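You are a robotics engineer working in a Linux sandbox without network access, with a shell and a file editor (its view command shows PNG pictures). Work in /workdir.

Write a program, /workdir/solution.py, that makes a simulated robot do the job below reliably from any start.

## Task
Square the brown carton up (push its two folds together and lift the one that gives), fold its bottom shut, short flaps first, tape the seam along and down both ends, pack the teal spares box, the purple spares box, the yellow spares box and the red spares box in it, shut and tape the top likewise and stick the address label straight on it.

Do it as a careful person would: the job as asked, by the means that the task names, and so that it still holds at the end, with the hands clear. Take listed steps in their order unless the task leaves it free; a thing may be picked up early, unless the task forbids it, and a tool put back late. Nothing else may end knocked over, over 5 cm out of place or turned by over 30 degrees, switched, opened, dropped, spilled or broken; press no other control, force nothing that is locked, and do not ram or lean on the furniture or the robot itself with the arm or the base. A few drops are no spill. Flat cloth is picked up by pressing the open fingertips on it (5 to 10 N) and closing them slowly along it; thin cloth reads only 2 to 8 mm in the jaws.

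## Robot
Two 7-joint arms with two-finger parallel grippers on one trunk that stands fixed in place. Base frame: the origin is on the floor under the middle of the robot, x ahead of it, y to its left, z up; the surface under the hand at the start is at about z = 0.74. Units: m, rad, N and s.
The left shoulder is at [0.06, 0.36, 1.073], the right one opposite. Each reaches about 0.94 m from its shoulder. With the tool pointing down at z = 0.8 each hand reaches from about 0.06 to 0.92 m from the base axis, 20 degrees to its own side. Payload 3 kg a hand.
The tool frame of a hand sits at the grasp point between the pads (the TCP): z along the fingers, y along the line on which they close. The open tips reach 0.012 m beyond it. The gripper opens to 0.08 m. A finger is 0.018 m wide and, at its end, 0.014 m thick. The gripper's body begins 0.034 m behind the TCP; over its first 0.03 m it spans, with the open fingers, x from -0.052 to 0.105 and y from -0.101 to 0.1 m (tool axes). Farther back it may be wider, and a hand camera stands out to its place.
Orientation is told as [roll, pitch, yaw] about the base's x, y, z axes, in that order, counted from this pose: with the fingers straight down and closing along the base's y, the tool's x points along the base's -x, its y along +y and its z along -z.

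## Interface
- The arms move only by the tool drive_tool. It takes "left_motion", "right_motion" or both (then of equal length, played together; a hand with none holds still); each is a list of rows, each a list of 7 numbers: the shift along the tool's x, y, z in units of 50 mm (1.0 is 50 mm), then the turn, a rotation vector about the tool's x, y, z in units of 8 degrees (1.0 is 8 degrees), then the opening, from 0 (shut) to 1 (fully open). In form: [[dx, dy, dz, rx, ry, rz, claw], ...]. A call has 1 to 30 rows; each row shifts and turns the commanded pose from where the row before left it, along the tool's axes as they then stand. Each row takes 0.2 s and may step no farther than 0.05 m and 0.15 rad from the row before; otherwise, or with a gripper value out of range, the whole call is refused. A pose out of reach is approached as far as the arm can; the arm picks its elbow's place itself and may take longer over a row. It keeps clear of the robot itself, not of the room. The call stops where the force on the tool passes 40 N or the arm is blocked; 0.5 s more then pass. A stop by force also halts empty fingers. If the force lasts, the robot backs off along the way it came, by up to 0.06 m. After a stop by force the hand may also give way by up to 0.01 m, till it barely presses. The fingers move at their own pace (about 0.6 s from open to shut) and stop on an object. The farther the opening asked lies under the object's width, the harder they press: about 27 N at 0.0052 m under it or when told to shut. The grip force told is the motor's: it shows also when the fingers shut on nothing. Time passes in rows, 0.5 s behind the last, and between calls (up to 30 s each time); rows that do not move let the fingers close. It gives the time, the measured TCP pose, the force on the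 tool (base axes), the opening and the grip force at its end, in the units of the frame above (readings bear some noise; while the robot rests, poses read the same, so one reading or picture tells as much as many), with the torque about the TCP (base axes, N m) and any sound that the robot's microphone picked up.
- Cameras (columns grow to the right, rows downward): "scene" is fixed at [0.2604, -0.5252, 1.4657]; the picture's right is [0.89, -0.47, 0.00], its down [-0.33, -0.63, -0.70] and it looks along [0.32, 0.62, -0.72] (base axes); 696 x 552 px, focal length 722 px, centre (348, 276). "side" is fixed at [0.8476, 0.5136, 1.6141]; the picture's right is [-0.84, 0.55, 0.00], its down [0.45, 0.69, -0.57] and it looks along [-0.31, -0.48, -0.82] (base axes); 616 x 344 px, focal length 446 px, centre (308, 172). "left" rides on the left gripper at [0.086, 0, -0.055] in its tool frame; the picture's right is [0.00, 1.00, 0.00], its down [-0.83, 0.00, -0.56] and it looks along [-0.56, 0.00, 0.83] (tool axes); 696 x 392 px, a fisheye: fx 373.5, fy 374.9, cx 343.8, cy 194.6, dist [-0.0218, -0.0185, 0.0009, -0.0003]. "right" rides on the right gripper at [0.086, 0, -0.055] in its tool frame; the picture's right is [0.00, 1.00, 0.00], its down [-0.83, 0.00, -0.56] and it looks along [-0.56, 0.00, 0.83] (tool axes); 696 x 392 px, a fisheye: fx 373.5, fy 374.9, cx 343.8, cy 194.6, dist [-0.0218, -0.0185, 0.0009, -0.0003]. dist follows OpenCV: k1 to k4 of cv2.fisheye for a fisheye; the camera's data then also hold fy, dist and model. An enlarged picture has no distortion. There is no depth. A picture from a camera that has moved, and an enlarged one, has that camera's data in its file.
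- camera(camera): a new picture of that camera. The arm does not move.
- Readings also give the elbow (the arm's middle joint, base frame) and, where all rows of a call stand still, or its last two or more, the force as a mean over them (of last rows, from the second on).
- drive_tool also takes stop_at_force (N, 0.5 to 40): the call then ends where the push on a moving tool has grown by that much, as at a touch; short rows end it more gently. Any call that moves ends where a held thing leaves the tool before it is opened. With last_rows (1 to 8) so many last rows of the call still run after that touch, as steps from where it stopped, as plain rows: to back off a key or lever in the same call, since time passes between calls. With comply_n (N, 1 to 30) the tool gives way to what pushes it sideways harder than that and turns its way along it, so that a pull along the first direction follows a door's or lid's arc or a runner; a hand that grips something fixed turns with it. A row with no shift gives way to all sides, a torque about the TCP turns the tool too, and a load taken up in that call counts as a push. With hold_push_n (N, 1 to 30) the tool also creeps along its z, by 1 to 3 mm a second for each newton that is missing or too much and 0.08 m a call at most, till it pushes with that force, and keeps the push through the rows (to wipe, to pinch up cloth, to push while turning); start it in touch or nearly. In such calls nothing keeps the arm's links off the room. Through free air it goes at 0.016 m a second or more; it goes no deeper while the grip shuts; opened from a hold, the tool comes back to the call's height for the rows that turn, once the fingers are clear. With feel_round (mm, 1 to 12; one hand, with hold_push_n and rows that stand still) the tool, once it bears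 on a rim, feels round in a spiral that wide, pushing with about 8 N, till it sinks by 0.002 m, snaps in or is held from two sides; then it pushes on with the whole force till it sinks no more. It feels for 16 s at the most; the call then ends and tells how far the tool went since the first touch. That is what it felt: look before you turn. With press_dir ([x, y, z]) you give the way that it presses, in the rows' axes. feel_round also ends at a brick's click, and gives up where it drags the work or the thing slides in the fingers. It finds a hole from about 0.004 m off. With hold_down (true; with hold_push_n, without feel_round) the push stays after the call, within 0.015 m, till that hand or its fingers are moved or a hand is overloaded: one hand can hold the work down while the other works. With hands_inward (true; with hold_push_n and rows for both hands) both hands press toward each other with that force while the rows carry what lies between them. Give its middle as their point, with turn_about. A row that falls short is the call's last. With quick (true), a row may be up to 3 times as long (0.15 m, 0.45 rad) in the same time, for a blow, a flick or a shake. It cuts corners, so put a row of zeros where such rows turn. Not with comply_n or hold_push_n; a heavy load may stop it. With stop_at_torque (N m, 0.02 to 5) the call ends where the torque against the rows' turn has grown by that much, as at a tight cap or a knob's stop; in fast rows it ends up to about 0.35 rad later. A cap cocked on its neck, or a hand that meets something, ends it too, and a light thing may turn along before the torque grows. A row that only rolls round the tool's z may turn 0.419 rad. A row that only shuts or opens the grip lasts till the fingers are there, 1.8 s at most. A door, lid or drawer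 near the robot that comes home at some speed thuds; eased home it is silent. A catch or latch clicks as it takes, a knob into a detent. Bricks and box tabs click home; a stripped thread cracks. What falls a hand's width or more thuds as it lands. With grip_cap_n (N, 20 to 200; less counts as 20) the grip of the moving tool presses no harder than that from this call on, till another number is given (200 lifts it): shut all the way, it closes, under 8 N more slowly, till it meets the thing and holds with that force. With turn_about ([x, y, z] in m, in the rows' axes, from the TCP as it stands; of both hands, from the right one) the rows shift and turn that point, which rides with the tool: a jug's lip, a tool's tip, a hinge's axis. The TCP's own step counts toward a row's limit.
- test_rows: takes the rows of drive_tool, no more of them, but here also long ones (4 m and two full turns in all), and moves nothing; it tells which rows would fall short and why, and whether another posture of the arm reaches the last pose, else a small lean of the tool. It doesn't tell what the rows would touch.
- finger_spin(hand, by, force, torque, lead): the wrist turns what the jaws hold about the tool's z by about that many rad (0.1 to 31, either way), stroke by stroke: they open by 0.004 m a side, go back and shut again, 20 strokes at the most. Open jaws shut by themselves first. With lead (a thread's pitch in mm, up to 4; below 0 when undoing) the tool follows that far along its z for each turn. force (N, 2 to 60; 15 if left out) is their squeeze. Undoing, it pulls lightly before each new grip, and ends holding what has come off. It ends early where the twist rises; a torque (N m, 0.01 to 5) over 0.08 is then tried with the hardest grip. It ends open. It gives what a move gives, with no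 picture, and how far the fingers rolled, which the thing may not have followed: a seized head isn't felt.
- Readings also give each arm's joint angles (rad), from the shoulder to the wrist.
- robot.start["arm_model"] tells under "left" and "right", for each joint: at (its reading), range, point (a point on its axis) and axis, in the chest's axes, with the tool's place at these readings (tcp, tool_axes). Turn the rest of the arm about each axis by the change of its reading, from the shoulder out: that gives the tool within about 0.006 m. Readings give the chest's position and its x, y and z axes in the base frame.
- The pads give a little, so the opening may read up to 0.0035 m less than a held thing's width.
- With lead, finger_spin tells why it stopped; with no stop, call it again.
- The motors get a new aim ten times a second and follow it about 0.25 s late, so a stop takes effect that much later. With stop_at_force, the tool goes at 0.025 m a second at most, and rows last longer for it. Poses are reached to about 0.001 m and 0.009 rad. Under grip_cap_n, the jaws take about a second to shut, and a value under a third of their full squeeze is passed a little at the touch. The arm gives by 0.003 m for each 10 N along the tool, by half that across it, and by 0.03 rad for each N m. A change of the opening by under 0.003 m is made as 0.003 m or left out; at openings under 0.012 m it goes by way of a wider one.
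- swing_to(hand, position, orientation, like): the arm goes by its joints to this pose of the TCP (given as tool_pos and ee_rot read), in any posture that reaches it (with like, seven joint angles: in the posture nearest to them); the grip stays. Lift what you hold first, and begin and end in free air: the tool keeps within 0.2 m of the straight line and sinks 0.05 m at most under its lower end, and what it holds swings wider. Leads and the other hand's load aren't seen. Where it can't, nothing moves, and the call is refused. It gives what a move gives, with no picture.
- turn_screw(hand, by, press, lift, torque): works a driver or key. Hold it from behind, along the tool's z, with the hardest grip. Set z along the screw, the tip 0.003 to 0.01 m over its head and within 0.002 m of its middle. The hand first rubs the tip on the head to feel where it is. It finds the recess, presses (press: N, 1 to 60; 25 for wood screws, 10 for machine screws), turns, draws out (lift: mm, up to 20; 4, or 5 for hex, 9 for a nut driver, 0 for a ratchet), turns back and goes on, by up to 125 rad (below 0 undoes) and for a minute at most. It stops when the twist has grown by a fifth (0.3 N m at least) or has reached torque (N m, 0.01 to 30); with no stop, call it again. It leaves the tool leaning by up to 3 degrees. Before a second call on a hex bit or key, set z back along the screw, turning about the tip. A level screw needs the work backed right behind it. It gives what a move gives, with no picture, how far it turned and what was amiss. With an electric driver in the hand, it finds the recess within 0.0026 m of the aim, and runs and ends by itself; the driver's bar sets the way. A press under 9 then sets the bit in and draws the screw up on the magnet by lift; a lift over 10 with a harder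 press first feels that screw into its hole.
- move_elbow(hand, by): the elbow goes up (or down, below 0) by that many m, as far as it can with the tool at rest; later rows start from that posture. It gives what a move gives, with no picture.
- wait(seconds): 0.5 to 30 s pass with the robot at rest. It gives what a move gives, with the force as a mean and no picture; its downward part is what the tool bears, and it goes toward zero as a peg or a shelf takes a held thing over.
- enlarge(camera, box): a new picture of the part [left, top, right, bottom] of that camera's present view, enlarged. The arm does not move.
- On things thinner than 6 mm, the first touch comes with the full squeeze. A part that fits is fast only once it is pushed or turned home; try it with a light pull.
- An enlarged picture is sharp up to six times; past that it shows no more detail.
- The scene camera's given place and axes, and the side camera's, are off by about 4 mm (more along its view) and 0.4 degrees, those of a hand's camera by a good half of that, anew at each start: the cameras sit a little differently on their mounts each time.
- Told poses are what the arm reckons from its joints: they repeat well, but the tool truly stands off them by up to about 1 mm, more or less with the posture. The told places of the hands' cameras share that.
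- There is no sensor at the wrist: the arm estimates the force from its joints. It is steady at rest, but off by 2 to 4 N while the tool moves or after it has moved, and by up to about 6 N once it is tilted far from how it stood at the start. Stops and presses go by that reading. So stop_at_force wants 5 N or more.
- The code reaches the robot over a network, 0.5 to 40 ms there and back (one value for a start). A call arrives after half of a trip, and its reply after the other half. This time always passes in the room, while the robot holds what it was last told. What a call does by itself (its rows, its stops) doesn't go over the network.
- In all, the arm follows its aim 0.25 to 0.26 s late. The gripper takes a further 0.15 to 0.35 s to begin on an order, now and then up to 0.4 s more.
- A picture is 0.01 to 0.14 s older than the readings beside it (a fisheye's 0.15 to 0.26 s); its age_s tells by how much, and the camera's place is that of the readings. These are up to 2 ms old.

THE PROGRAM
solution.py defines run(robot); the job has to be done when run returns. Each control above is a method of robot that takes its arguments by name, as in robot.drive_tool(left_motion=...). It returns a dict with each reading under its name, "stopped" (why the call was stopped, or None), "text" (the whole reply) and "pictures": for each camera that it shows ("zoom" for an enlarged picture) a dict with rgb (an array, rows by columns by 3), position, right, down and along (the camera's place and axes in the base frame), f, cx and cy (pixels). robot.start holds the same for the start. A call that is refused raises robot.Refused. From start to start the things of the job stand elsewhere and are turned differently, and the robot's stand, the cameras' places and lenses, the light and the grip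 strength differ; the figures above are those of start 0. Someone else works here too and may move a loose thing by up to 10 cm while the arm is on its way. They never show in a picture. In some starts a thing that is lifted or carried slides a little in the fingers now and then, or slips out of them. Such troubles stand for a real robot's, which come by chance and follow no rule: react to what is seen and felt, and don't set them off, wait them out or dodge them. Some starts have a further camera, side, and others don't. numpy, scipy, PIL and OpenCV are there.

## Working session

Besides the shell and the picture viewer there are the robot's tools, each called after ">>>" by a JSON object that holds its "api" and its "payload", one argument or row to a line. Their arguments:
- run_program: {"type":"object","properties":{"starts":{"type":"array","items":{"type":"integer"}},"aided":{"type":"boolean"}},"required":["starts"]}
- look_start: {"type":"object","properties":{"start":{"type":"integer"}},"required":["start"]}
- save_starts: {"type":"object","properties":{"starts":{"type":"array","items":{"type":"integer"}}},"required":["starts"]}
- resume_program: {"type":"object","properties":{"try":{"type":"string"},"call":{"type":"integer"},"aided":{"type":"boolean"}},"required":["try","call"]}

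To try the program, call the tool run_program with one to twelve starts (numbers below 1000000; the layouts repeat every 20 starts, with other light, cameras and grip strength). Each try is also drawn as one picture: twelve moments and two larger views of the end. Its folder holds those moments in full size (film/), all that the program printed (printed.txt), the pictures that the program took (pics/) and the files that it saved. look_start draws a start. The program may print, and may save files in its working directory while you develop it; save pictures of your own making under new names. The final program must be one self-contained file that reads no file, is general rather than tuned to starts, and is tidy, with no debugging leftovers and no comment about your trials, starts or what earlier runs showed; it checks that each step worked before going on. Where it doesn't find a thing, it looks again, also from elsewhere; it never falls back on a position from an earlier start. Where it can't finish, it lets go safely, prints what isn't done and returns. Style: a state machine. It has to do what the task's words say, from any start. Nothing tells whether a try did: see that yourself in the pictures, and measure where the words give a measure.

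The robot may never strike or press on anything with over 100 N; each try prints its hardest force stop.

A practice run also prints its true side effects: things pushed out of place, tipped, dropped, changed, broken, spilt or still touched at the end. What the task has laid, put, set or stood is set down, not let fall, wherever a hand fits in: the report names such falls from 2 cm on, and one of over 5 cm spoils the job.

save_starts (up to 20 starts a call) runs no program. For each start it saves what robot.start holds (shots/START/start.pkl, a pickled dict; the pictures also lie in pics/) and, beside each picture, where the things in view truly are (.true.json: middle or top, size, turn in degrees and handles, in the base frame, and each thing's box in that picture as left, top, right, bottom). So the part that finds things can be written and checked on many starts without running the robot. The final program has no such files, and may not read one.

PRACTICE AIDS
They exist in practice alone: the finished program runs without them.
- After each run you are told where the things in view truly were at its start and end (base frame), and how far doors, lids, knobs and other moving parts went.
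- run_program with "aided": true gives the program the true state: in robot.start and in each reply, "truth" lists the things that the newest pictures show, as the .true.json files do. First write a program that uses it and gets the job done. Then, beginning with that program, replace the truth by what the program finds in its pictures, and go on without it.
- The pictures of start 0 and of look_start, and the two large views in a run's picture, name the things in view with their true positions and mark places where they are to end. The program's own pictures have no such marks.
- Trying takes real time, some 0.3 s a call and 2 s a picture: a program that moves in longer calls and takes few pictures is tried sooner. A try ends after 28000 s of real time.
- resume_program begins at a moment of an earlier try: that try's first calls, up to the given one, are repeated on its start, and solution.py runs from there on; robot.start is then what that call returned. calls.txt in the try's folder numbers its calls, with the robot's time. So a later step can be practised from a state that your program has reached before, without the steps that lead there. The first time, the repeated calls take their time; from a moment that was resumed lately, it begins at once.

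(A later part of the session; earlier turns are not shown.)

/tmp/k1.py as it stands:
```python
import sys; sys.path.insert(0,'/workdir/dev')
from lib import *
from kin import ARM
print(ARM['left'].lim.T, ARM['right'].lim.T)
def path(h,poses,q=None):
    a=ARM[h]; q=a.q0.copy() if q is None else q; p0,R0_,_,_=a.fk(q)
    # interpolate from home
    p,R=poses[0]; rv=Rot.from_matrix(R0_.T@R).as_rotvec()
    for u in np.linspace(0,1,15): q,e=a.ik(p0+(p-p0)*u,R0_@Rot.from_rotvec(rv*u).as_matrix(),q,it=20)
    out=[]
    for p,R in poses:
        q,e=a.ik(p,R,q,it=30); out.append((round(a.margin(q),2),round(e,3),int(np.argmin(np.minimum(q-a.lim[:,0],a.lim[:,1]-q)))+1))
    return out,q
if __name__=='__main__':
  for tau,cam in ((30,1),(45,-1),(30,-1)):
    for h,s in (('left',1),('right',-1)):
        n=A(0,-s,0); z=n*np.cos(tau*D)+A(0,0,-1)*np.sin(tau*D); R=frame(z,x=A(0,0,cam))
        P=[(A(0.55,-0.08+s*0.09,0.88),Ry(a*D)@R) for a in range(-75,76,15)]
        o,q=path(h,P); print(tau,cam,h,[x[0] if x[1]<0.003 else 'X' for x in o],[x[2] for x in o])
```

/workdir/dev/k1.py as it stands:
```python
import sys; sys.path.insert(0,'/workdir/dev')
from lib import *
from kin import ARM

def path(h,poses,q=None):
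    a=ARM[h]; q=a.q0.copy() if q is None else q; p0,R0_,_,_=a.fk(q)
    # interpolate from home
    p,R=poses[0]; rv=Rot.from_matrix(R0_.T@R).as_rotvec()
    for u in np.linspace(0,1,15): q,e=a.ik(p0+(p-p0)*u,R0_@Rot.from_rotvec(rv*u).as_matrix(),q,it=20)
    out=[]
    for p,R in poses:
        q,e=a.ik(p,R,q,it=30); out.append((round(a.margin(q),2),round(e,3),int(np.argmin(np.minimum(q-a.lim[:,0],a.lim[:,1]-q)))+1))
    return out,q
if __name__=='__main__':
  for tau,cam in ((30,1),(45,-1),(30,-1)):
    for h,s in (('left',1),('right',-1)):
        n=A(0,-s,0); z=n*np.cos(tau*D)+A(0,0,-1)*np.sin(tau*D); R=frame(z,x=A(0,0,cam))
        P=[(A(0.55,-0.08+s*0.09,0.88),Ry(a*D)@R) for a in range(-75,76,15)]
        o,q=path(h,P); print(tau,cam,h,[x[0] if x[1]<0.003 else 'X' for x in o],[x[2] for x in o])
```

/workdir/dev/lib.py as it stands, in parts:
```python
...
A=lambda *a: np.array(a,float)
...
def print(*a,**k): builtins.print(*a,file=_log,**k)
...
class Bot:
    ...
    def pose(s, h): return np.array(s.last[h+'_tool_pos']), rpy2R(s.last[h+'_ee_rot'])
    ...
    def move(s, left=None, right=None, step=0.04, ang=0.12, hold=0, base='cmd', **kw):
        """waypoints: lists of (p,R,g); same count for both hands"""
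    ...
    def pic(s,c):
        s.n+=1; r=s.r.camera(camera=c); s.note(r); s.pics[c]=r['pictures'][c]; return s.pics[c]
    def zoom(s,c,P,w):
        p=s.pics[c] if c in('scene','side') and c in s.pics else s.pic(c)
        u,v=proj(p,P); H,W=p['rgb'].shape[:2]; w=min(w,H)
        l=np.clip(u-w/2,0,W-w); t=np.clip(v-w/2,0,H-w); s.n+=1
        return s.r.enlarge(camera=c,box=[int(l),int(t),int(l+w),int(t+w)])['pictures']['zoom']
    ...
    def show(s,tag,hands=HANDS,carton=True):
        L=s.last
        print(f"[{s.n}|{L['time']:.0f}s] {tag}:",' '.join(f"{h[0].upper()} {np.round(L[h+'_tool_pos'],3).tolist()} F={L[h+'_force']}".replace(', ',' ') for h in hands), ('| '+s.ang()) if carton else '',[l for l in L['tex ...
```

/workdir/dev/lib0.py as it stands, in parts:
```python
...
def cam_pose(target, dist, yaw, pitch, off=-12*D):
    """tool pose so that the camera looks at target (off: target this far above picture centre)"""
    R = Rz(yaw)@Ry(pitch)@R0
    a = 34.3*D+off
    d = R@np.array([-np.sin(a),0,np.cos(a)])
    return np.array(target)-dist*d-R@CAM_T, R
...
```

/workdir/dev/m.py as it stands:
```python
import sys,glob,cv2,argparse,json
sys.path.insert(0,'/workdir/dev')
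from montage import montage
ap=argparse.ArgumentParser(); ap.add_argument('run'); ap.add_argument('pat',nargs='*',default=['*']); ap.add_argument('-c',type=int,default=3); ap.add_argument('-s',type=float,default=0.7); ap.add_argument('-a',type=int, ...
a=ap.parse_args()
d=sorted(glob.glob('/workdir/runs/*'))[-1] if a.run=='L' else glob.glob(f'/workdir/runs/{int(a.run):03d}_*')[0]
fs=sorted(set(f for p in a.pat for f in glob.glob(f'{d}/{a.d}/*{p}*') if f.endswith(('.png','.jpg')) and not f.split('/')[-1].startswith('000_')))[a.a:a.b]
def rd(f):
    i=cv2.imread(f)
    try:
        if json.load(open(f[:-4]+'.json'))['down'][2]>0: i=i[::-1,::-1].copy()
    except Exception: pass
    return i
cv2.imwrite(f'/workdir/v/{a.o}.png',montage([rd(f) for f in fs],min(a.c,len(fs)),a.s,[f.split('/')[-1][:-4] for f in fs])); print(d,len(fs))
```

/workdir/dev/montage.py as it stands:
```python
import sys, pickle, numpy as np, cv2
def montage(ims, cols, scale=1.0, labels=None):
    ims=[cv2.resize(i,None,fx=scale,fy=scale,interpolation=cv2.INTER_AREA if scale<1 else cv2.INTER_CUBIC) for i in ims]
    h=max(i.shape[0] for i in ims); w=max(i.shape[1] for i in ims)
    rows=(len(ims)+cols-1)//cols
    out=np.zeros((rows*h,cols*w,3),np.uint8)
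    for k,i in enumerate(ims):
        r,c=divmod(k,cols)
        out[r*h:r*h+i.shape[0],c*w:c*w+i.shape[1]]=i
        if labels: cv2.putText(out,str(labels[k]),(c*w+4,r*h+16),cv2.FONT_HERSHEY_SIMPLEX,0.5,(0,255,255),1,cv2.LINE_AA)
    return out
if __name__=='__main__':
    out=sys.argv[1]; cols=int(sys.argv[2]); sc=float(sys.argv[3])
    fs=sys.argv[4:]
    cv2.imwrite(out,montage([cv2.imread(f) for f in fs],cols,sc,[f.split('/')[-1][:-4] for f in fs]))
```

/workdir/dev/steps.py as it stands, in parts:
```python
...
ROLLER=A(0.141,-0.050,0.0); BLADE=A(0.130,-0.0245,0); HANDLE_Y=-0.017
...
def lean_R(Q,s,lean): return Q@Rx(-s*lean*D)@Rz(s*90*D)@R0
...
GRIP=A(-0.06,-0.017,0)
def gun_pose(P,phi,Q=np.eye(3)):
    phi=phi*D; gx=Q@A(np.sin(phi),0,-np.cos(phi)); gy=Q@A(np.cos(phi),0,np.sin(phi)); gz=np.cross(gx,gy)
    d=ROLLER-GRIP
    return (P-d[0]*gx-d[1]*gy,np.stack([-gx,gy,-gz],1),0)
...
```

```bash
cd /workdir; dev/L | sed 's/lt[=?].*C=/C=/'; python3 dev/m.py L scene -c 3 -s 0.8 -a 1; tail -3 runs/$(ls runs|tail -1)/calls.txt
```

```text
== /workdir/runs/038_start19
   call 1 l p=[0.52 0.05 1.07] el=[0.11 0.33 1.39] q=[0.2 -0.1 0.3 2.2 0.6 0.8 -1.5] r p=[0.55 -0.47 1.02] el=[0.12 -0.37 1.39] q=[-0.1 -0.1 -0.1 2.3 -0.0 0.9 -0.4]
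   elbow right [0.1159, -0.3749, 1.394] [-0.1 -0.1 -0.1  2.3 -0.   0.9 -0.4] time: 205.1
   call 3 l p=[0.52 0.05 1.07] el=[0.11 0.33 1.39] q=[0.2 -0.1 0.3 2.2 0.6 0.8 -1.5] r p=[0.55 -0.47 0.8] el=[0.25 -0.39 1.33] q=[-0.1 0.4 -0.1 2.4 0.1 0.4 -0.5]
   call 4 l p=[0.52 0.05 1.07] el=[0.11 0.33 1.39] q=[0.2 -0.1 0.3 2.2 0.6 0.8 -1.5] r p=[0.55 -0.47 0.77] el=[0.27 -0.4 1.32] q=[-0.1 0.5 -0.1 2.4 0.1 0.3 -0.5]
   call 5 l p=[0.52 0.05 1.07] el=[0.11 0.33 1.39] q=[0.2 -0.1 0.3 2.2 0.6 0.8 -1.5] r p=[0.55 -0.47 0.77] el=[0.27 -0.4 1.32] q=[-0.1 0.5 -0.1 2.4 0.1 0.3 -0.5]
gun c=[-60.  17.  -1.] F=[ 1.1 -0.8  0.5] T=[0.08, -0.01, -0.04]
   call 6 l p=[0.52 0.05 1.07] el=[0.11 0.33 1.39] q=[0.2 -0.1 0.3 2.2 0.6 0.8 -1.5] r p=[0.55 -0.47 0.82] el=[0.24 -0.39 1.34] q=[-0.1 0.3 -0.1 2.4 0.1 0.4 -0.4]
   call 7 l p=[0.52 0.05 1.07] el=[0.11 0.33 1.39] q=[0.2 -0.1 0.3 2.2 0.6 0.8 -1.5] r p=[0.55 -0.47 1.07] el=[0.1 -0.37 1.4] q=[-0.1 -0.1 -0.1 2.2 -0.0 1.0 -0.4]
   call 8 l p=[0.49 -0.06 1.04] el=[0.14 0.3 1.38] q=[0.3 0.1 0.4 2.2 0.1 0.6 0.8] r p=[0.55 -0.47 1.07] el=[0.1 -0.37 1.4] q=[-0.1 -0.1 -0.1 2.2 -0.0 1.0 -0.4]
   call 9 l p=[0.49 -0.08 0.94] el=[0.2 0.25 1.35] q=[0.5 0.3 0.4 2.1 -0.4 0.7 1.1] r p=[0.55 -0.47 1.07] el=[0.1 -0.37 1.4] q=[-0.1 -0.1 -0.1 2.2 -0.0 1.0 -0.4]
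[9|220s] hold: L [0.487 -0.081 0.938] F=[-1.0 -0.5 10.7] R [0.548 -0.468 1.069] F=[0.8 -0.2 -4.9] | rw=89.6 lw=89.6 bw=90.4 lb=90.2 rb=89.7 fb=89.6 bb=89.3 C=[0.517, 0.002, 0.871] yaw 180.0 tilt 90 
   call 10 l p=[0.49 -0.08 0.94] el=[0.2 0.25 1.35] q=[0.5 0.3 0.4 2.1 -0.4 0.7 1.1] r p=[0.69 -0.3 1.08] el=[0.28 -0.42 1.3] q=[-0.2 0.5 -0.0 1.7 1.4 1.8 0.9]
[10|225s] gun: L [0.487 -0.081 0.938] F=[-1.3 -0.5 10.2] R [0.694 -0.299 1.08] F=[2.6 1.2 -2.5] | rw=89.5 lw=89.5 bw=90.5 lb=90.2 rb=89.7 fb=90 bb=89.7 C=[0.517, 0.002, 0.871] yaw 180.0 tilt 90 
   call 12 l p=[0.49 -0.08 0.94] el=[0.2 0.26 1.35] q=[0.5 0.3 0.4 2.1 -0.4 0.7 1.1] r p=[0.7 -0.08 1.08] el=[0.29 -0.34 1.31] q=[0.0 0.5 0.1 1.7 1.6 1.4 0.9]
[12|226s] gun: L [0.487 -0.081 0.938] F=[-1.0 -1.4 9.6] R [0.703 -0.079 1.08] F=[2.2 0.5 -4.0] | rw? lw=89.5 bw=90.5 lb=90.2 rb=89.7 fb=90 bb=89.8 C=[0.517, 0.002, 0.871] yaw 180.0 tilt 90 
gun c=[-60.  18.  -0.] F=[ 2.2  0.5 -4. ] T=[0.27, 0.21, -0.04]
/workdir/runs/038_start19 1
69 224.6 s camera
70 226.4 s drive_tool
71 226.4 s camera
```

View /workdir/v/m.png

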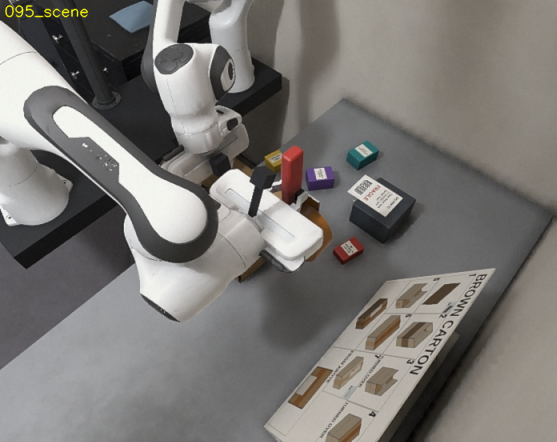

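```bash
cd /workdir; cat >> dev/steps.py <<'E'
def roller_now(b):
    p,R=b.pose('right'); d=ROLLER-GRIP; return p-d[0]*R[:,0]+d[1]*R[:,1]
def gs(b,tag):
    t=b.T.get('red tape gun'); p,R=b.pose('right'); c=b.T['brown carton']
    print(f"[{b.n}] {tag} roller={np.round(roller_now(b),4).tolist()} F={b.last['right_force']} T={b.last['right_wrist_torque']} w={b.last['right_grip_width']} LF={b.last['left_force']} C={c['centre']}",(np.round(R.T@(A(*t['centre'])-p)*1000).tolist() if 'red tape gun' in b.fresh else ''),[l for l in b.last['text'].split('\n') if 'sound' in l or 'heard' in l] or '')
E
cat > dev/exp.py <<'E'
from steps import *
def main(b):
    b.grip['left']=0.7
    C=A(0.5165,-0.080,0.9235); xw=C[0]+0.1138; r=0.0125; phi=-10
    def go(x,z,phi,step=0.004,tag=''): b.move(right=gun_pose(A(x,C[1],z),phi),step=step,hold=2); gs(b,tag)
    go(xw+r+0.008,0.868,phi,0.01)
    for d in (0.002,-0.002,-0.005,-0.008): go(xw+r+d,0.868,phi,tag=f'd{d}')
    b.zoom('side',A(xw,C[1],0.9),100)
    for z in (0.885,0.905,0.921): go(xw+r-0.008,z,phi,tag='up')
    b.zoom('side',A(xw,C[1],0.9),100)
    for a in (30,60,90):
        rr=r-np.interp(a,[0,90],[0.008,0.003]); go(xw+rr*np.cos(a*D),C[2]+rr*np.sin(a*D),phi,tag=f'a{a}')
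    for x in (0.61,0.59): go(x,C[2]+r-0.003,phi,tag='top')
    b.zoom('side',A(xw,C[1],0.9),100); b.zoom('scene',A(xw,C[1],0.9),200); b.pic('side'); b.pic('left')
E
```

```text
(no output)
```

>>> {"api": "resume_program", "payload": {
  "try": "038_start19",
  "call": 71,
  "aided": true
}}

```text
start 19: the program ran to its end; ended at 246 s after 20 calls; force stops 0; side effects: spares back bottom is still touched; spares front bottom is still touched; sc gun is still touched; picture: runs/039_start19/film.png
truly, at the start (base frame, m): brown carton middle [0.573, -0.035, 0.742], turned -90.0 degrees; teal spares box middle [0.604, 0.352, 0.76], turned 169.0 degrees; brown carton inside top [0.528, -0.035, 0.823], turned -90.0 degrees; purple spares box middle [0.569, 0.201, 0.761], turned 141.0 degrees; yellow spares box middle [0.436, 0.169, 0.756], turned 78.0 degrees; red spares box middle [0.763, 0.076, 0.752], turned 166.0 degrees; address label middle [0.73, 0.215, 0.815], turned -90.0 degrees; brown carton back wall middle [0.573, -0.195, 0.751], turned to 178.0 degrees (shut 90.0, open 0.0); brown carton back top flap middle [0.664, -0.195, 0.751], turned to 0.0 degrees (shut 90.0, open 0.0); brown carton back bottom flap middle [0.482, -0.195, 0.751], turned to 0.0 degrees (shut 90.0, open 0.0); brown carton front top flap middle [0.664, -0.035, 0.742], turned to 0.0 degrees (shut 90.0, open 0.0); brown carton left wall middle [0.573, -0.005, 0.748], turned to 2.0 degrees (shut 90.0, open 0.0); brown carton left top flap middle [0.66, -0.005, 0.748], turned to 0.0 degrees (shut 90.0, open 0.0); red tape gun middle [0.604, -0.441, 0.769], turned 10.0 degrees; brown carton front bottom flap middle [0.482, -0.035, 0.742], turned to 0.0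 degrees (shut 90.0, open 0.0); brown carton left bottom flap middle [0.486, -0.005, 0.748], turned to 0.0 degrees (shut 90.0, open 0.0)
truly, at the end (base frame, m): brown carton middle [0.517, 0.002, 0.871], turned 180.0 degrees; teal spares box middle [0.604, 0.352, 0.76], turned 169.0 degrees; brown carton inside top [0.516, -0.08, 0.916], turned 180.0 degrees; purple spares box middle [0.569, 0.201, 0.761], turned 141.0 degrees; yellow spares box middle [0.436, 0.169, 0.756], turned 78.0 degrees; red spares box middle [0.763, 0.076, 0.752], turned 166.0 degrees; address label middle [0.73, 0.215, 0.815], turned -90.0 degrees; brown carton right bottom flap middle [0.445, -0.08, 0.918], turned to 90.0 degrees (shut 90.0, open 0.0); brown carton back bottom flap middle [0.515, -0.121, 0.922], turned to 90.3 degrees (shut 90.0, open 0.0); brown carton front bottom flap middle [0.516, -0.039, 0.922], turned to 90.3 degrees (shut 90.0, open 0.0); red tape gun middle [0.662, -0.08, 1.065], turned 179.0 degrees; brown carton left bottom flap middle [0.587, -0.08, 0.918], turned to 90.2 degrees (shut 90.0, open 0.0); brown carton right wall middle [0.404, -0.08, 0.871], turned to 89.5 degrees (shut 90.0, open 0.0); brown carton back wall middle [0.515, -0.162, 0.871], turned to 90.5 degrees (shut 90.0, open 0.0); brown carton left wall middle [0.628, -0.08, 0.871], turned to 89.5 degrees (shut 90.0, open 0.0); brown carton right top flap middle [0.404, -0.08, 0.784], turned to 0.7 degrees (shut 90.0, open 0.0)
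truly, parts that move: brown carton back wall turns from 90 (shut) to 0 (open) degrees: 178 at the start, 90.4 to 178 on the way, 90.5 at the end; brown carton back top flap turns from 90 (shut) to 0 (open) degrees: 0 at the start, 0 to 1 on the way, 0.9 at the end; brown carton back bottom flap turns from 90 (shut) to 0 (open) degrees: 0 at the start, 0 to 90.3 on the way, 90.3 at the end; brown carton front top flap turns from 90 (shut) to 0 (open) degrees: 0 at the start, 0 to 0.8 on the way, 0.7 at the end; brown carton left wall turns from 90 (shut) to 0 (open) degrees: 2 at the start, 2 to 89.6 on the way, 89.5 at the end; brown carton left top flap turns from 90 (shut) to 0 (open) degrees: 0 at the start, 0 to 0 on the way, 0 at the end; brown carton front bottom flap turns from 90 (shut) to 0 (open) degrees: 0 at the start, 0 to 90.3 on the way, 90.3 at the end; brown carton left bottom flap turns from 90 (shut) to 0 (open) degrees: 0 at the start, 0 to 90.2 on the way, 90.2 at the end
```

```bash
cd /workdir; dev/L | sed 's/lt[=?].*C=/C=/'; python3 dev/m.py L zoom side left -c 3 -s 0.8 -a 0; tail -1 runs/$(ls runs|tail -1)/calls.txt
```

```text
== /workdir/runs/039_start19
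[1]  roller=[0.6509, -0.0804, 0.8685] F=[2.5, 1.8, -2.8] T=[0.16, 0.13, 0.11] w=0.0218 LF=[-0.9, -0.8, 9.7] C=[0.517, 0.002, 0.871] [-60.0, 18.0, 0.0] 
[2] d0.002 roller=[0.645, -0.0811, 0.8683] F=[3.3, 2.9, -3.7] T=[0.24, 0.14, 0.16] w=0.0218 LF=[-0.7, -0.8, 9.5] C=[0.517, 0.002, 0.871] [-59.0, 17.0, -0.0] 
[3] d-0.002 roller=[0.6423, -0.0801, 0.8686] F=[4.0, 0.8, -2.6] T=[0.15, -0.26, 0.04] w=0.0218 LF=[-1.0, -0.8, 9.5] C=[0.517, 0.002, 0.871] [-60.0, 18.0, -0.0] 
[4] d-0.005 roller=[0.6411, -0.08, 0.8681] F=[6.6, 0.9, -2.7] T=[0.24, -0.52, 0.03] w=0.0218 LF=[-1.2, -0.7, 9.7] C=[0.517, 0.002, 0.871] [-59.0, 18.0, 0.0] 
[5] d-0.008 roller=[0.6405, -0.0802, 0.8674] F=[7.8, 0.9, -3.9] T=[0.42, -0.81, 0.03] w=0.0218 LF=[-2.1, -0.3, 9.8] C=[0.517, 0.002, 0.871] [-59.0, 18.0, 0.0] 
[8] up roller=[0.6399, -0.0807, 0.884] F=[7.8, 1.4, -3.5] T=[0.32, -0.79, -0.04] w=0.022 LF=[-2.6, -0.4, 10.0] C=[0.517, 0.002, 0.871] [-60.0, 17.0, -0.0] ['heard: rip']
[9] up roller=[0.6395, -0.0805, 0.904] F=[6.8, 0.6, -4.2] T=[0.29, -0.51, -0.15] w=0.022 LF=[-2.6, -0.4, 9.9] C=[0.517, 0.002, 0.871] [-59.0, 18.0, -1.0] ['heard: rip']
[10] up roller=[0.6394, -0.0811, 0.9201] F=[6.0, 0.6, -3.2] T=[0.28, -0.59, 0.01] w=0.022 LF=[-2.7, -0.3, 10.0] C=[0.516, 0.002, 0.871] [-59.0, 18.0, 0.0] ['heard: rip']
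[12] a30 roller=[0.6358, -0.0804, 0.9271] F=[4.9, 0.9, -2.1] T=[0.25, -0.2, 0.08] w=0.022 LF=[-2.5, -0.4, 9.9] C=[0.516, 0.002, 0.871] [-59.0, 18.0, 0.0] 
[13] a60 roller=[0.6328, -0.0802, 0.9303] F=[2.1, 1.1, -3.4] T=[0.16, 0.09, 0.03] w=0.0218 LF=[-2.4, -0.5, 9.9] C=[0.516, 0.002, 0.871] [-60.0, 18.0, 0.0] 
[14] a90 roller=[0.6289, -0.0801, 0.934] F=[2.4, 1.3, -2.1] T=[0.12, 0.08, -0.03] w=0.0218 LF=[-2.3, -0.6, 9.5] C=[0.516, 0.002, 0.871] [-60.0, 17.0, -0.0] 
[15] top roller=[0.6065, -0.0799, 0.9358] F=[3.0, 0.8, 2.8] T=[0.18, 0.49, -0.09] w=0.0218 LF=[-1.8, -1.1, 9.0] C=[0.517, 0.002, 0.871] [-60.0, 17.0, -0.0] ['heard: rip, rip']
[16] top roller=[0.5853, -0.0795, 0.9357] F=[3.2, 2.0, 4.1] T=[0.14, 0.56, 0.0] w=0.0218 LF=[-1.7, -1.1, 9.0] C=[0.517, 0.002, 0.871] [-59.0, 17.0, -1.0] ['heard: rip']
/workdir/runs/039_start19 7
91 246.4 s camera
```

View /workdir/v/m.png

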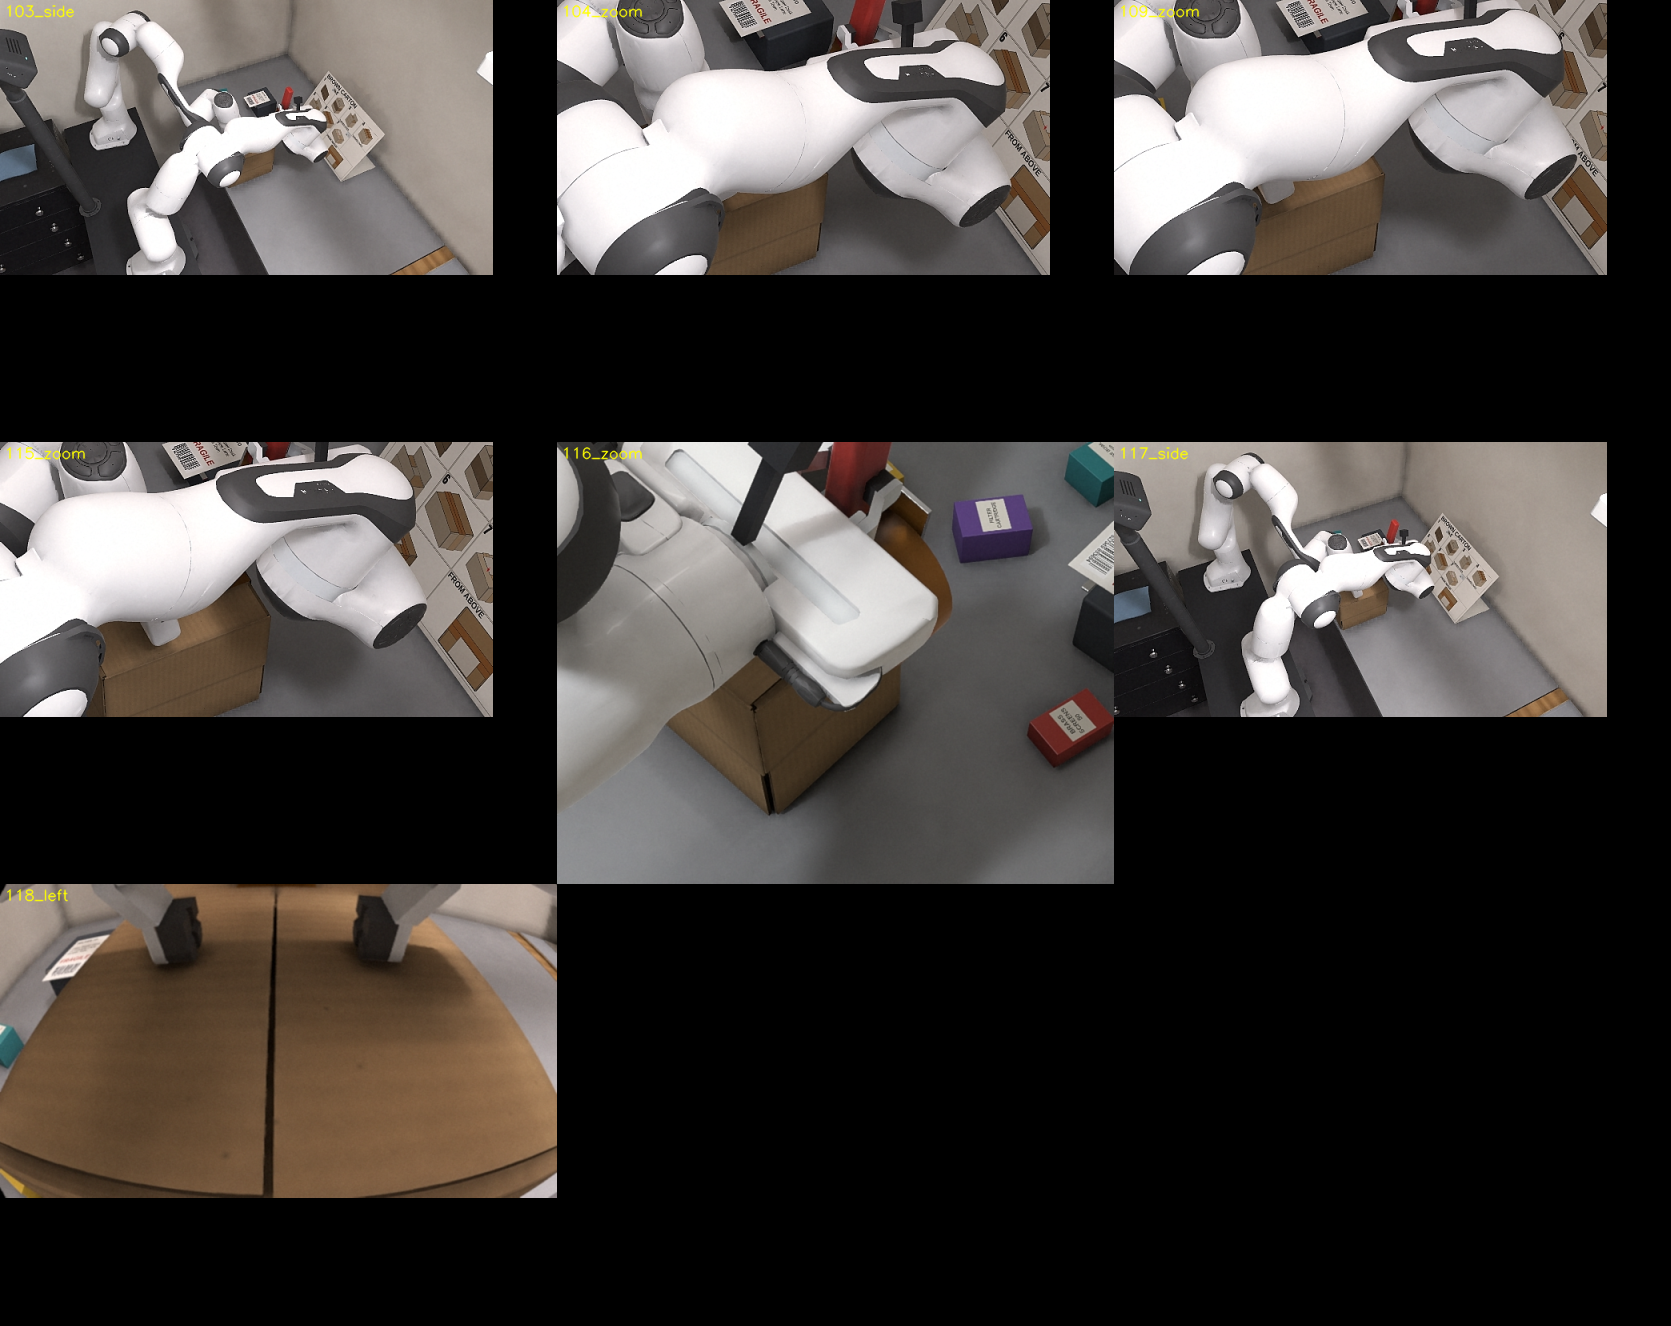

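```bash
cd /workdir; cat > dev/exp.py <<'E'
from steps import *
def main(b):
    b.grip['left']=0.7
    C=A(0.5165,-0.080,0.9235); xw=C[0]+0.1138; r=0.0125; phi=-10
    b.cmd['right']=gun_pose(A(0.59,C[1],C[2]+r-0.003),phi)[:2]
    b.cmd['left']=(C+A(-0.0295,0,0.011),Ry(-10*D)@R0)
    def go(x,z,phi,step=0.006,tag=''): b.move(right=gun_pose(A(x,C[1],z),phi),step=step,ang=0.05,hold=2); gs(b,tag)
    b.move(left=[(C+A(-0.04,0,0.05),),(C+A(-0.06,0.12,0.08),)]); b.show('left off')
    p,R=cam_pose(C+A(0.1,0,0),0.28,-70*D,-10*D); b.move(left=(p,R)); b.pic('left'); b.zoom('left',C+A(0.09,0,0),150)
    Rl=lean_R(np.eye(3),1,45)
    b.move(left=[(C+A(0,0.1,0.05),Rl,1.0)]); b.move(left=[(C+A(0,0.06,-0.003)-Rl@A(-0.009,0,0.012),)],step=0.01,hold=2); b.show('left on')
    go(0.52,C[2]+r-0.003,10,tag='top'); b.pic('left')
    go(0.46,C[2]+r-0.003,35,tag='top'); go(C[0]-0.1138,C[2]+r-0.003,55,tag='top'); b.pic('left')
    xn=C[0]-0.1138
    for a in (30,60,90):
        rr=r-np.interp(a,[0,90],[0.003,0.005]); go(xn-rr*np.sin(a*D),C[2]+rr*np.cos(a*D),55,tag=f'a{a}')
    for z in (0.90,0.87): go(xn-rr,z,55,tag='down')
    for ph in (48,42,36,30): go(xn-rr,0.87,ph,tag=f'phi {ph}')
    b.move(left=[(C+A(-0.06,0.14,0.06),)])
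    p,R=cam_pose(C+A(-0.12,0,-0.04),0.25,-90*D,-25*D); b.move(left=(p,R)); b.pic('left'); b.zoom('left',C+A(-0.12,0,-0.04),150)
E
```

```text
(no output)
```

>>> {"api": "resume_program", "payload": {
  "try": "039_start19",
  "call": 91,
  "aided": true
}}

```text
start 19: the program ran to its end; ended at 274 s after 12 calls; force stops 0; side effects: spares front bottom is still touched; sc gun is still touched; picture: runs/040_start19/film.png
truly, at the start (base frame, m): brown carton middle [0.573, -0.035, 0.742], turned -90.0 degrees; teal spares box middle [0.604, 0.352, 0.76], turned 169.0 degrees; brown carton inside top [0.528, -0.035, 0.823], turned -90.0 degrees; purple spares box middle [0.569, 0.201, 0.761], turned 141.0 degrees; yellow spares box middle [0.436, 0.169, 0.756], turned 78.0 degrees; red spares box middle [0.763, 0.076, 0.752], turned 166.0 degrees; address label middle [0.73, 0.215, 0.815], turned -90.0 degrees; brown carton back wall middle [0.573, -0.195, 0.751], turned to 178.0 degrees (shut 90.0, open 0.0); brown carton back top flap middle [0.664, -0.195, 0.751], turned to 0.0 degrees (shut 90.0, open 0.0); brown carton back bottom flap middle [0.482, -0.195, 0.751], turned to 0.0 degrees (shut 90.0, open 0.0); brown carton front top flap middle [0.664, -0.035, 0.742], turned to 0.0 degrees (shut 90.0, open 0.0); brown carton left wall middle [0.573, -0.005, 0.748], turned to 2.0 degrees (shut 90.0, open 0.0); brown carton left top flap middle [0.66, -0.005, 0.748], turned to 0.0 degrees (shut 90.0, open 0.0); red tape gun middle [0.604, -0.441, 0.769], turned 10.0 degrees; brown carton front bottom flap middle [0.482, -0.035, 0.742], turned to 0.0 degrees (shut 90.0, open 0.0); brown carton left bottom flap middle [0.486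, -0.005, 0.748], turned to 0.0 degrees (shut 90.0, open 0.0)
truly, at the end (base frame, m): brown carton middle [0.516, 0.002, 0.871], turned 180.0 degrees; teal spares box middle [0.604, 0.352, 0.76], turned 169.0 degrees; brown carton inside top [0.516, -0.08, 0.916], turned 180.0 degrees; purple spares box middle [0.569, 0.201, 0.761], turned 141.0 degrees; yellow spares box middle [0.436, 0.169, 0.756], turned 78.0 degrees; red spares box middle [0.763, 0.076, 0.752], turned 166.0 degrees; address label middle [0.73, 0.215, 0.815], turned -90.0 degrees; brown carton front bottom flap middle [0.516, -0.039, 0.922], turned to 90.3 degrees (shut 90.0, open 0.0); red tape gun middle [0.344, -0.078, 1.064], turned 0.0 degrees; brown carton left bottom flap middle [0.587, -0.08, 0.918], turned to 90.2 degrees (shut 90.0, open 0.0); brown carton right bottom flap middle [0.444, -0.08, 0.918], turned to 90.0 degrees (shut 90.0, open 0.0); brown carton back bottom flap middle [0.515, -0.121, 0.922], turned to 90.3 degrees (shut 90.0, open 0.0); brown carton left wall middle [0.627, -0.08, 0.871], turned to 89.5 degrees (shut 90.0, open 0.0); brown carton right wall middle [0.404, -0.08, 0.871], turned to 89.5 degrees (shut 90.0, open 0.0); brown carton back wall middle [0.515, -0.162, 0.871], turned to 90.5 degrees (shut 90.0, open 0.0); brown carton left top flap middle [0.627, -0.08, 0.784], turned to 0.0 degrees (shut 90.0, open 0.0)
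truly, parts that move: brown carton back wall turns from 90 (shut) to 0 (open) degrees: 178 at the start, 90.5 to 178 on the way, 90.5 at the end; brown carton back top flap turns from 90 (shut) to 0 (open) degrees: 0 at the start, 0 to 2.1 on the way, 0.8 at the end; brown carton back bottom flap turns from 90 (shut) to 0 (open) degrees: 0 at the start, 0 to 90.3 on the way, 90.3 at the end; brown carton front top flap turns from 90 (shut) to 0 (open) degrees: 0 at the start, -1.1 to 1 on the way, -0.5 at the end; brown carton left wall turns from 90 (shut) to 0 (open) degrees: 2 at the start, 2 to 89.5 on the way, 89.5 at the end; brown carton left top flap turns from 90 (shut) to 0 (open) degrees: 0 at the start, 0 to 0 on the way, 0 at the end; brown carton front bottom flap turns from 90 (shut) to 0 (open) degrees: 0 at the start, 0 to 90.3 on the way, 90.3 at the end; brown carton left bottom flap turns from 90 (shut) to 0 (open) degrees: 0 at the start, 0 to 90.2 on the way, 90.2 at the end
```

```bash
cd /workdir; dev/L | sed 's/lt[=?].*C=/C=/'; python3 dev/m.py L zoom side left scene -c 3 -s 0.8 -a 1; tail -1 runs/$(ls runs|tail -1)/calls.txt
```

```text
== /workdir/runs/040_start19
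[1|248s] left off: L [0.457 0.04 1.003] F=[-0.7 0.4 0.5] R [0.657 -0.08 1.126] F=[3.0 1.1 4.9] | rw=89.5 lw=89.5 bw=90.5 lb=90.2 rb=90 fb=90.3 bb=90.3 C=[0.517, 0.002, 0.871] yaw 180.0 tilt 90 
[7|258s] left on: L [0.517 -0.018 0.939] F=[-1.8 1.2 11.6] R [0.657 -0.08 1.126] F=[1.2 1.0 3.0] | rw=89.5 lw=89.5 bw=90.5 lb=90.2 rb=90 fb=90.3 bb=90.3 C=[0.517, -0.001, 0.871] yaw 180.0 tilt 90 
[8] top roller=[0.5195, -0.0803, 0.9357] F=[2.6, 0.8, 4.8] T=[-0.05, 0.14, -0.02] w=0.0218 LF=[-0.8, -1.3, 11.3] C=[0.516, 0.0, 0.871] [-60.0, 17.0, -0.0] ['heard: rip, rip, rip']
[10] top roller=[0.4602, -0.0797, 0.9349] F=[1.8, 0.3, 4.6] T=[0.08, -0.29, -0.08] w=0.0218 LF=[-0.9, -1.5, 11.2] C=[0.516, 0.001, 0.871] [-60.0, 18.0, -1.0] ['heard: rip, rip, rip']
REACH ['right hand out of reach, approached as far as the arm can: row 16 (row 16: joint 4 at its end (1 is at the shoulder); short by 0.003 m and 0.017 rad)']
HALT
/workdir/runs/040_start19 5
103 274.1 s camera
```

View /workdir/v/m.png

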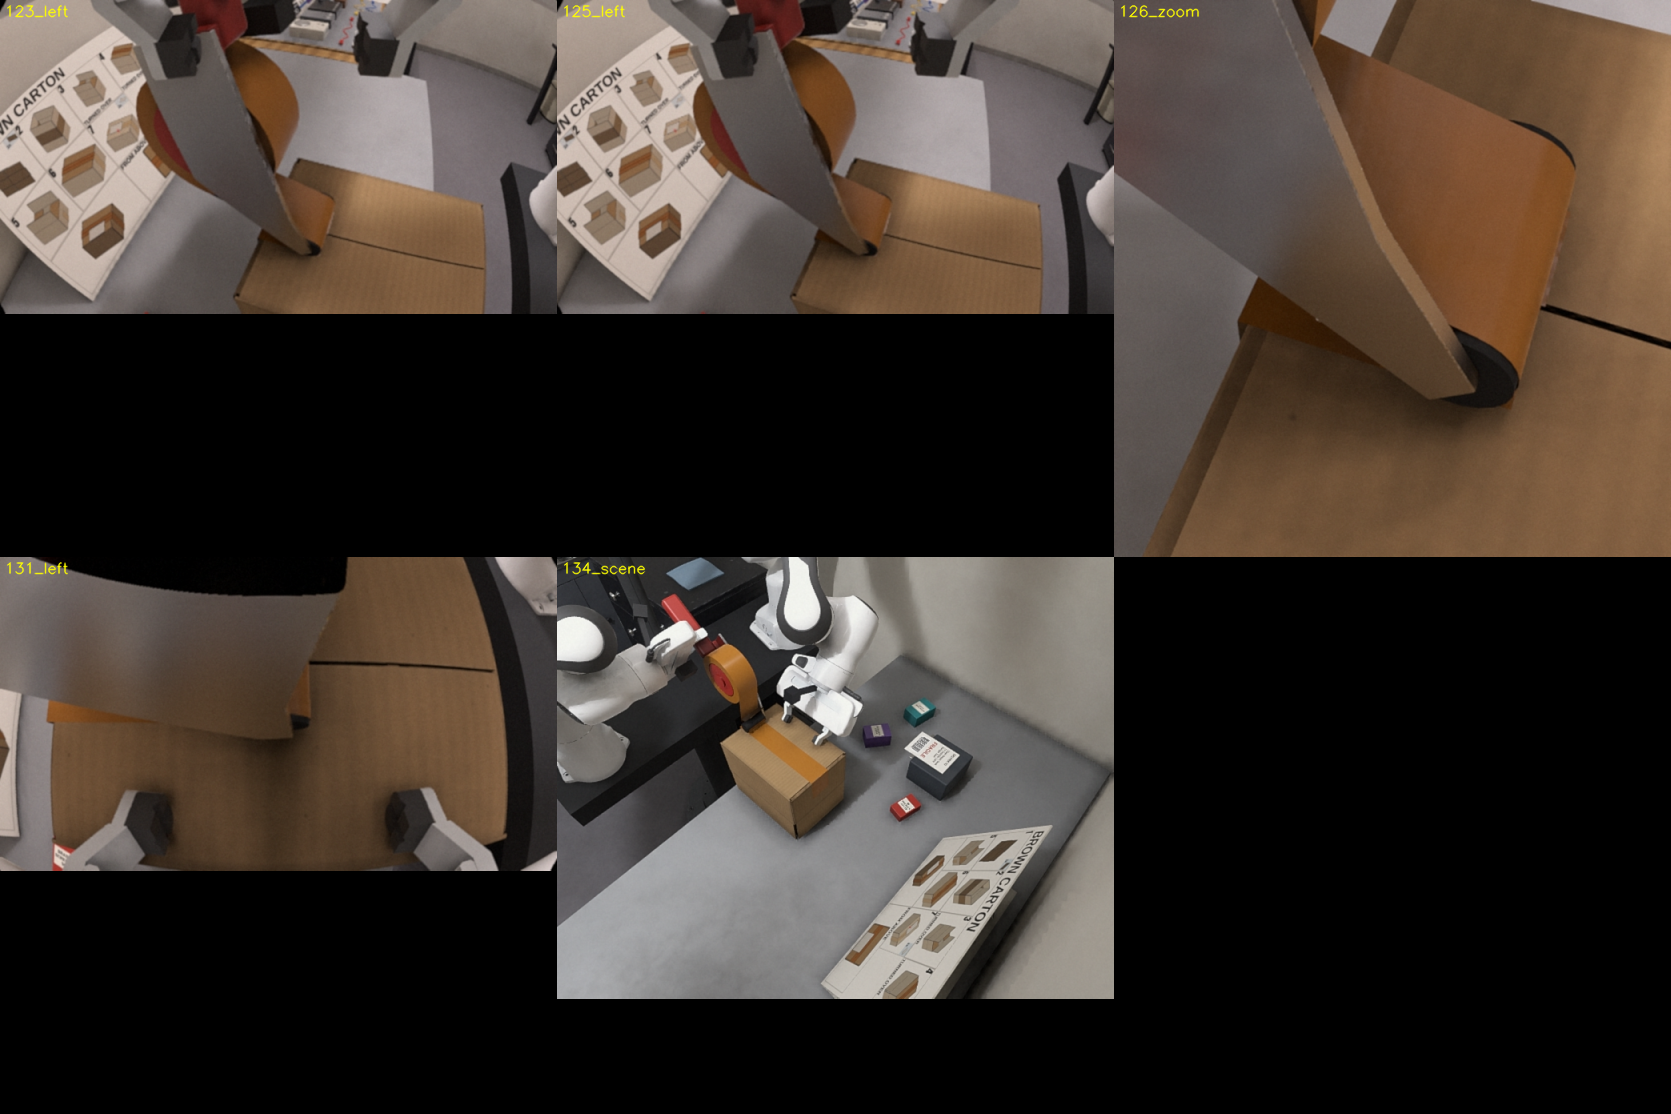

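```bash
cd /workdir; cat > /tmp/k3.py <<'E'
import sys; sys.path.insert(0,'/workdir/dev')
from k1 import *
from steps import *
def stroke(C,Q,top):
    L=lambda x,z,phi: gun_pose(A(C[0],C[1],top)+Q@A(x,0,z),phi,Q)[:2]
    return [L(0.15,0.05,0),L(0.14,-0.055,-5),L(0.126,0,-5),L(0.05,0.012,5),L(0,0.012,20),L(-0.06,0.012,38),L(-0.114,0.012,52),L(-0.127,-0.02,52),L(-0.127,-0.055,52),L(-0.14,-0.055,40),L(-0.14,-0.055,25),L(-0.17,0.03,25)]
for cy in (-0.08,0.0):
 for cx in (0.52,0.55,0.58):
  for yaw in (0,10,20,30,40):
    s=''
    for top in (0.9235,0.848):
        o,q=path('right',stroke((cx,cy),Rz(yaw*D),top))
        k=min(range(len(o)),key=lambda i:o[i][0]-100*o[i][1]); s+=f'  margin {o[k][0]:.2f} err {o[k][1]:.3f} j{o[k][2]} at {k}; far {o[1][0]:.2f} j{o[1][2]}'
    print(cx,cy,yaw,s)
E
python3 /tmp/k3.py
```

```text
0.52 -0.08 0   margin 0.00 err 0.099 j4 at 7; far 1.10 j7  margin 0.00 err 0.059 j4 at 7; far 1.03 j2
0.52 -0.08 10   margin 0.00 err 0.038 j4 at 7; far 1.03 j7  margin 0.00 err 0.005 j4 at 7; far 0.92 j2
0.52 -0.08 20   margin 0.10 err 0.000 j4 at 7; far 0.94 j2  margin 0.14 err 0.000 j4 at 7; far 0.82 j2
0.52 -0.08 30   margin 0.30 err 0.000 j4 at 7; far 0.82 j2  margin 0.31 err 0.000 j4 at 7; far 0.70 j2
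0.52 -0.08 40   margin 0.50 err 0.000 j4 at 8; far 0.67 j2  margin 0.51 err 0.000 j4 at 7; far 0.55 j2
0.55 -0.08 0   margin 0.00 err 0.035 j4 at 7; far 1.05 j7  margin 0.00 err 0.005 j4 at 7; far 0.94 j2
0.55 -0.08 10   margin 0.03 err 0.000 j4 at 7; far 0.95 j2  margin 0.08 err 0.000 j4 at 7; far 0.83 j2
0.55 -0.08 20   margin 0.19 err 0.000 j4 at 7; far 0.82 j2  margin 0.22 err 0.000 j4 at 7; far 0.70 j2
0.55 -0.08 30   margin 0.39 err 0.000 j4 at 7; far 0.66 j2  margin 0.40 err 0.000 j4 at 7; far 0.53 j2
0.55 -0.08 40   margin 0.26 err 0.008 j2 at 1; far 0.26 j2  margin 0.00 err 1.408 j1 at 10; far 0.10 j2
0.58 -0.08 0   margin 0.03 err 0.000 j4 at 7; far 0.97 j2  margin 0.08 err 0.000 j4 at 7; far 0.85 j2
0.58 -0.08 10   margin 0.12 err 0.000 j4 at 7; far 0.84 j2  margin 0.17 err 0.000 j4 at 7; far 0.72 j2
0.58 -0.08 20   margin 0.28 err 0.000 j4 at 7; far 0.67 j2  margin 0.31 err 0.000 j4 at 7; far 0.54 j2
0.58 -0.08 30   margin 0.00 err 1.418 j2 at 4; far 0.19 j4  margin 0.00 err 1.424 j2 at 4; far 0.12 j2
0.58 -0.08 40   margin 0.19 err 0.036 j2 at 1; far 0.19 j2  margin 0.00 err 1.305 j2 at 5; far 0.07 j2
0.52 0.0 0   margin 0.02 err 0.000 j4 at 7; far 1.10 j7  margin 0.05 err 0.000 j4 at 6; far 0.97 j2
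0.52 0.0 10   margin 0.01 err 0.000 j4 at 7; far 0.99 j2  margin 0.06 err 0.000 j4 at 7; far 0.86 j2
0.52 0.0 20   margin 0.11 err 0.000 j4 at 7; far 0.86 j2  margin 0.15 err 0.000 j4 at 7; far 0.74 j2
0.52 0.0 30   margin 0.27 err 0.000 j4 at 7; far 0.70 j2  margin 0.30 err 0.000 j4 at 7; far 0.57 j2
0.52 0.0 40   margin 0.00 err 1.443 j2 at 4; far 0.23 j2  margin 0.00 err 1.438 j1 at 4; far 0.24 j2
0.55 0.0 0   margin 0.09 err 0.000 j4 at 7; far 1.01 j2  margin 0.12 err 0.000 j4 at 6; far 0.88 j2
0.55 0.0 10   margin 0.09 err 0.000 j4 at 7; far 0.88 j2  margin 0.14 err 0.000 j4 at 7; far 0.76 j2
0.55 0.0 20   margin 0.20 err 0.000 j4 at 7; far 0.73 j2  margin 0.24 err 0.000 j4 at 7; far 0.60 j2
0.55 0.0 30   margin 0.32 err 0.002 j2 at 1; far 0.32 j2  margin 0.00 err 1.485 j1 at 4; far 0.21 j2
0.55 0.0 40   margin 0.00 err 1.494 j2 at 4; far 0.18 j2  margin 0.11 err 0.036 j2 at 1; far 0.11 j2
0.58 0.0 0   margin 0.15 err 0.000 j4 at 7; far 0.91 j2  margin 0.19 err 0.000 j4 at 7; far 0.79 j2
0.58 0.0 10   margin 0.18 err 0.000 j4 at 7; far 0.76 j2  margin 0.22 err 0.000 j4 at 7; far 0.64 j2
0.58 0.0 20   margin 0.29 err 0.000 j4 at 7; far 0.48 j4  margin 0.29 err 0.002 j2 at 1; far 0.29 j2
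0.58 0.0 30   margin 0.00 err 1.507 j2 at 4; far 0.18 j2  margin 0.10 err 0.035 j2 at 1; far 0.10 j2
0.58 0.0 40   margin 0.00 err 1.370 j2 at 5; far 0.17 j2  margin 0.10 err 0.061 j2 at 1; far 0.10 j2
```

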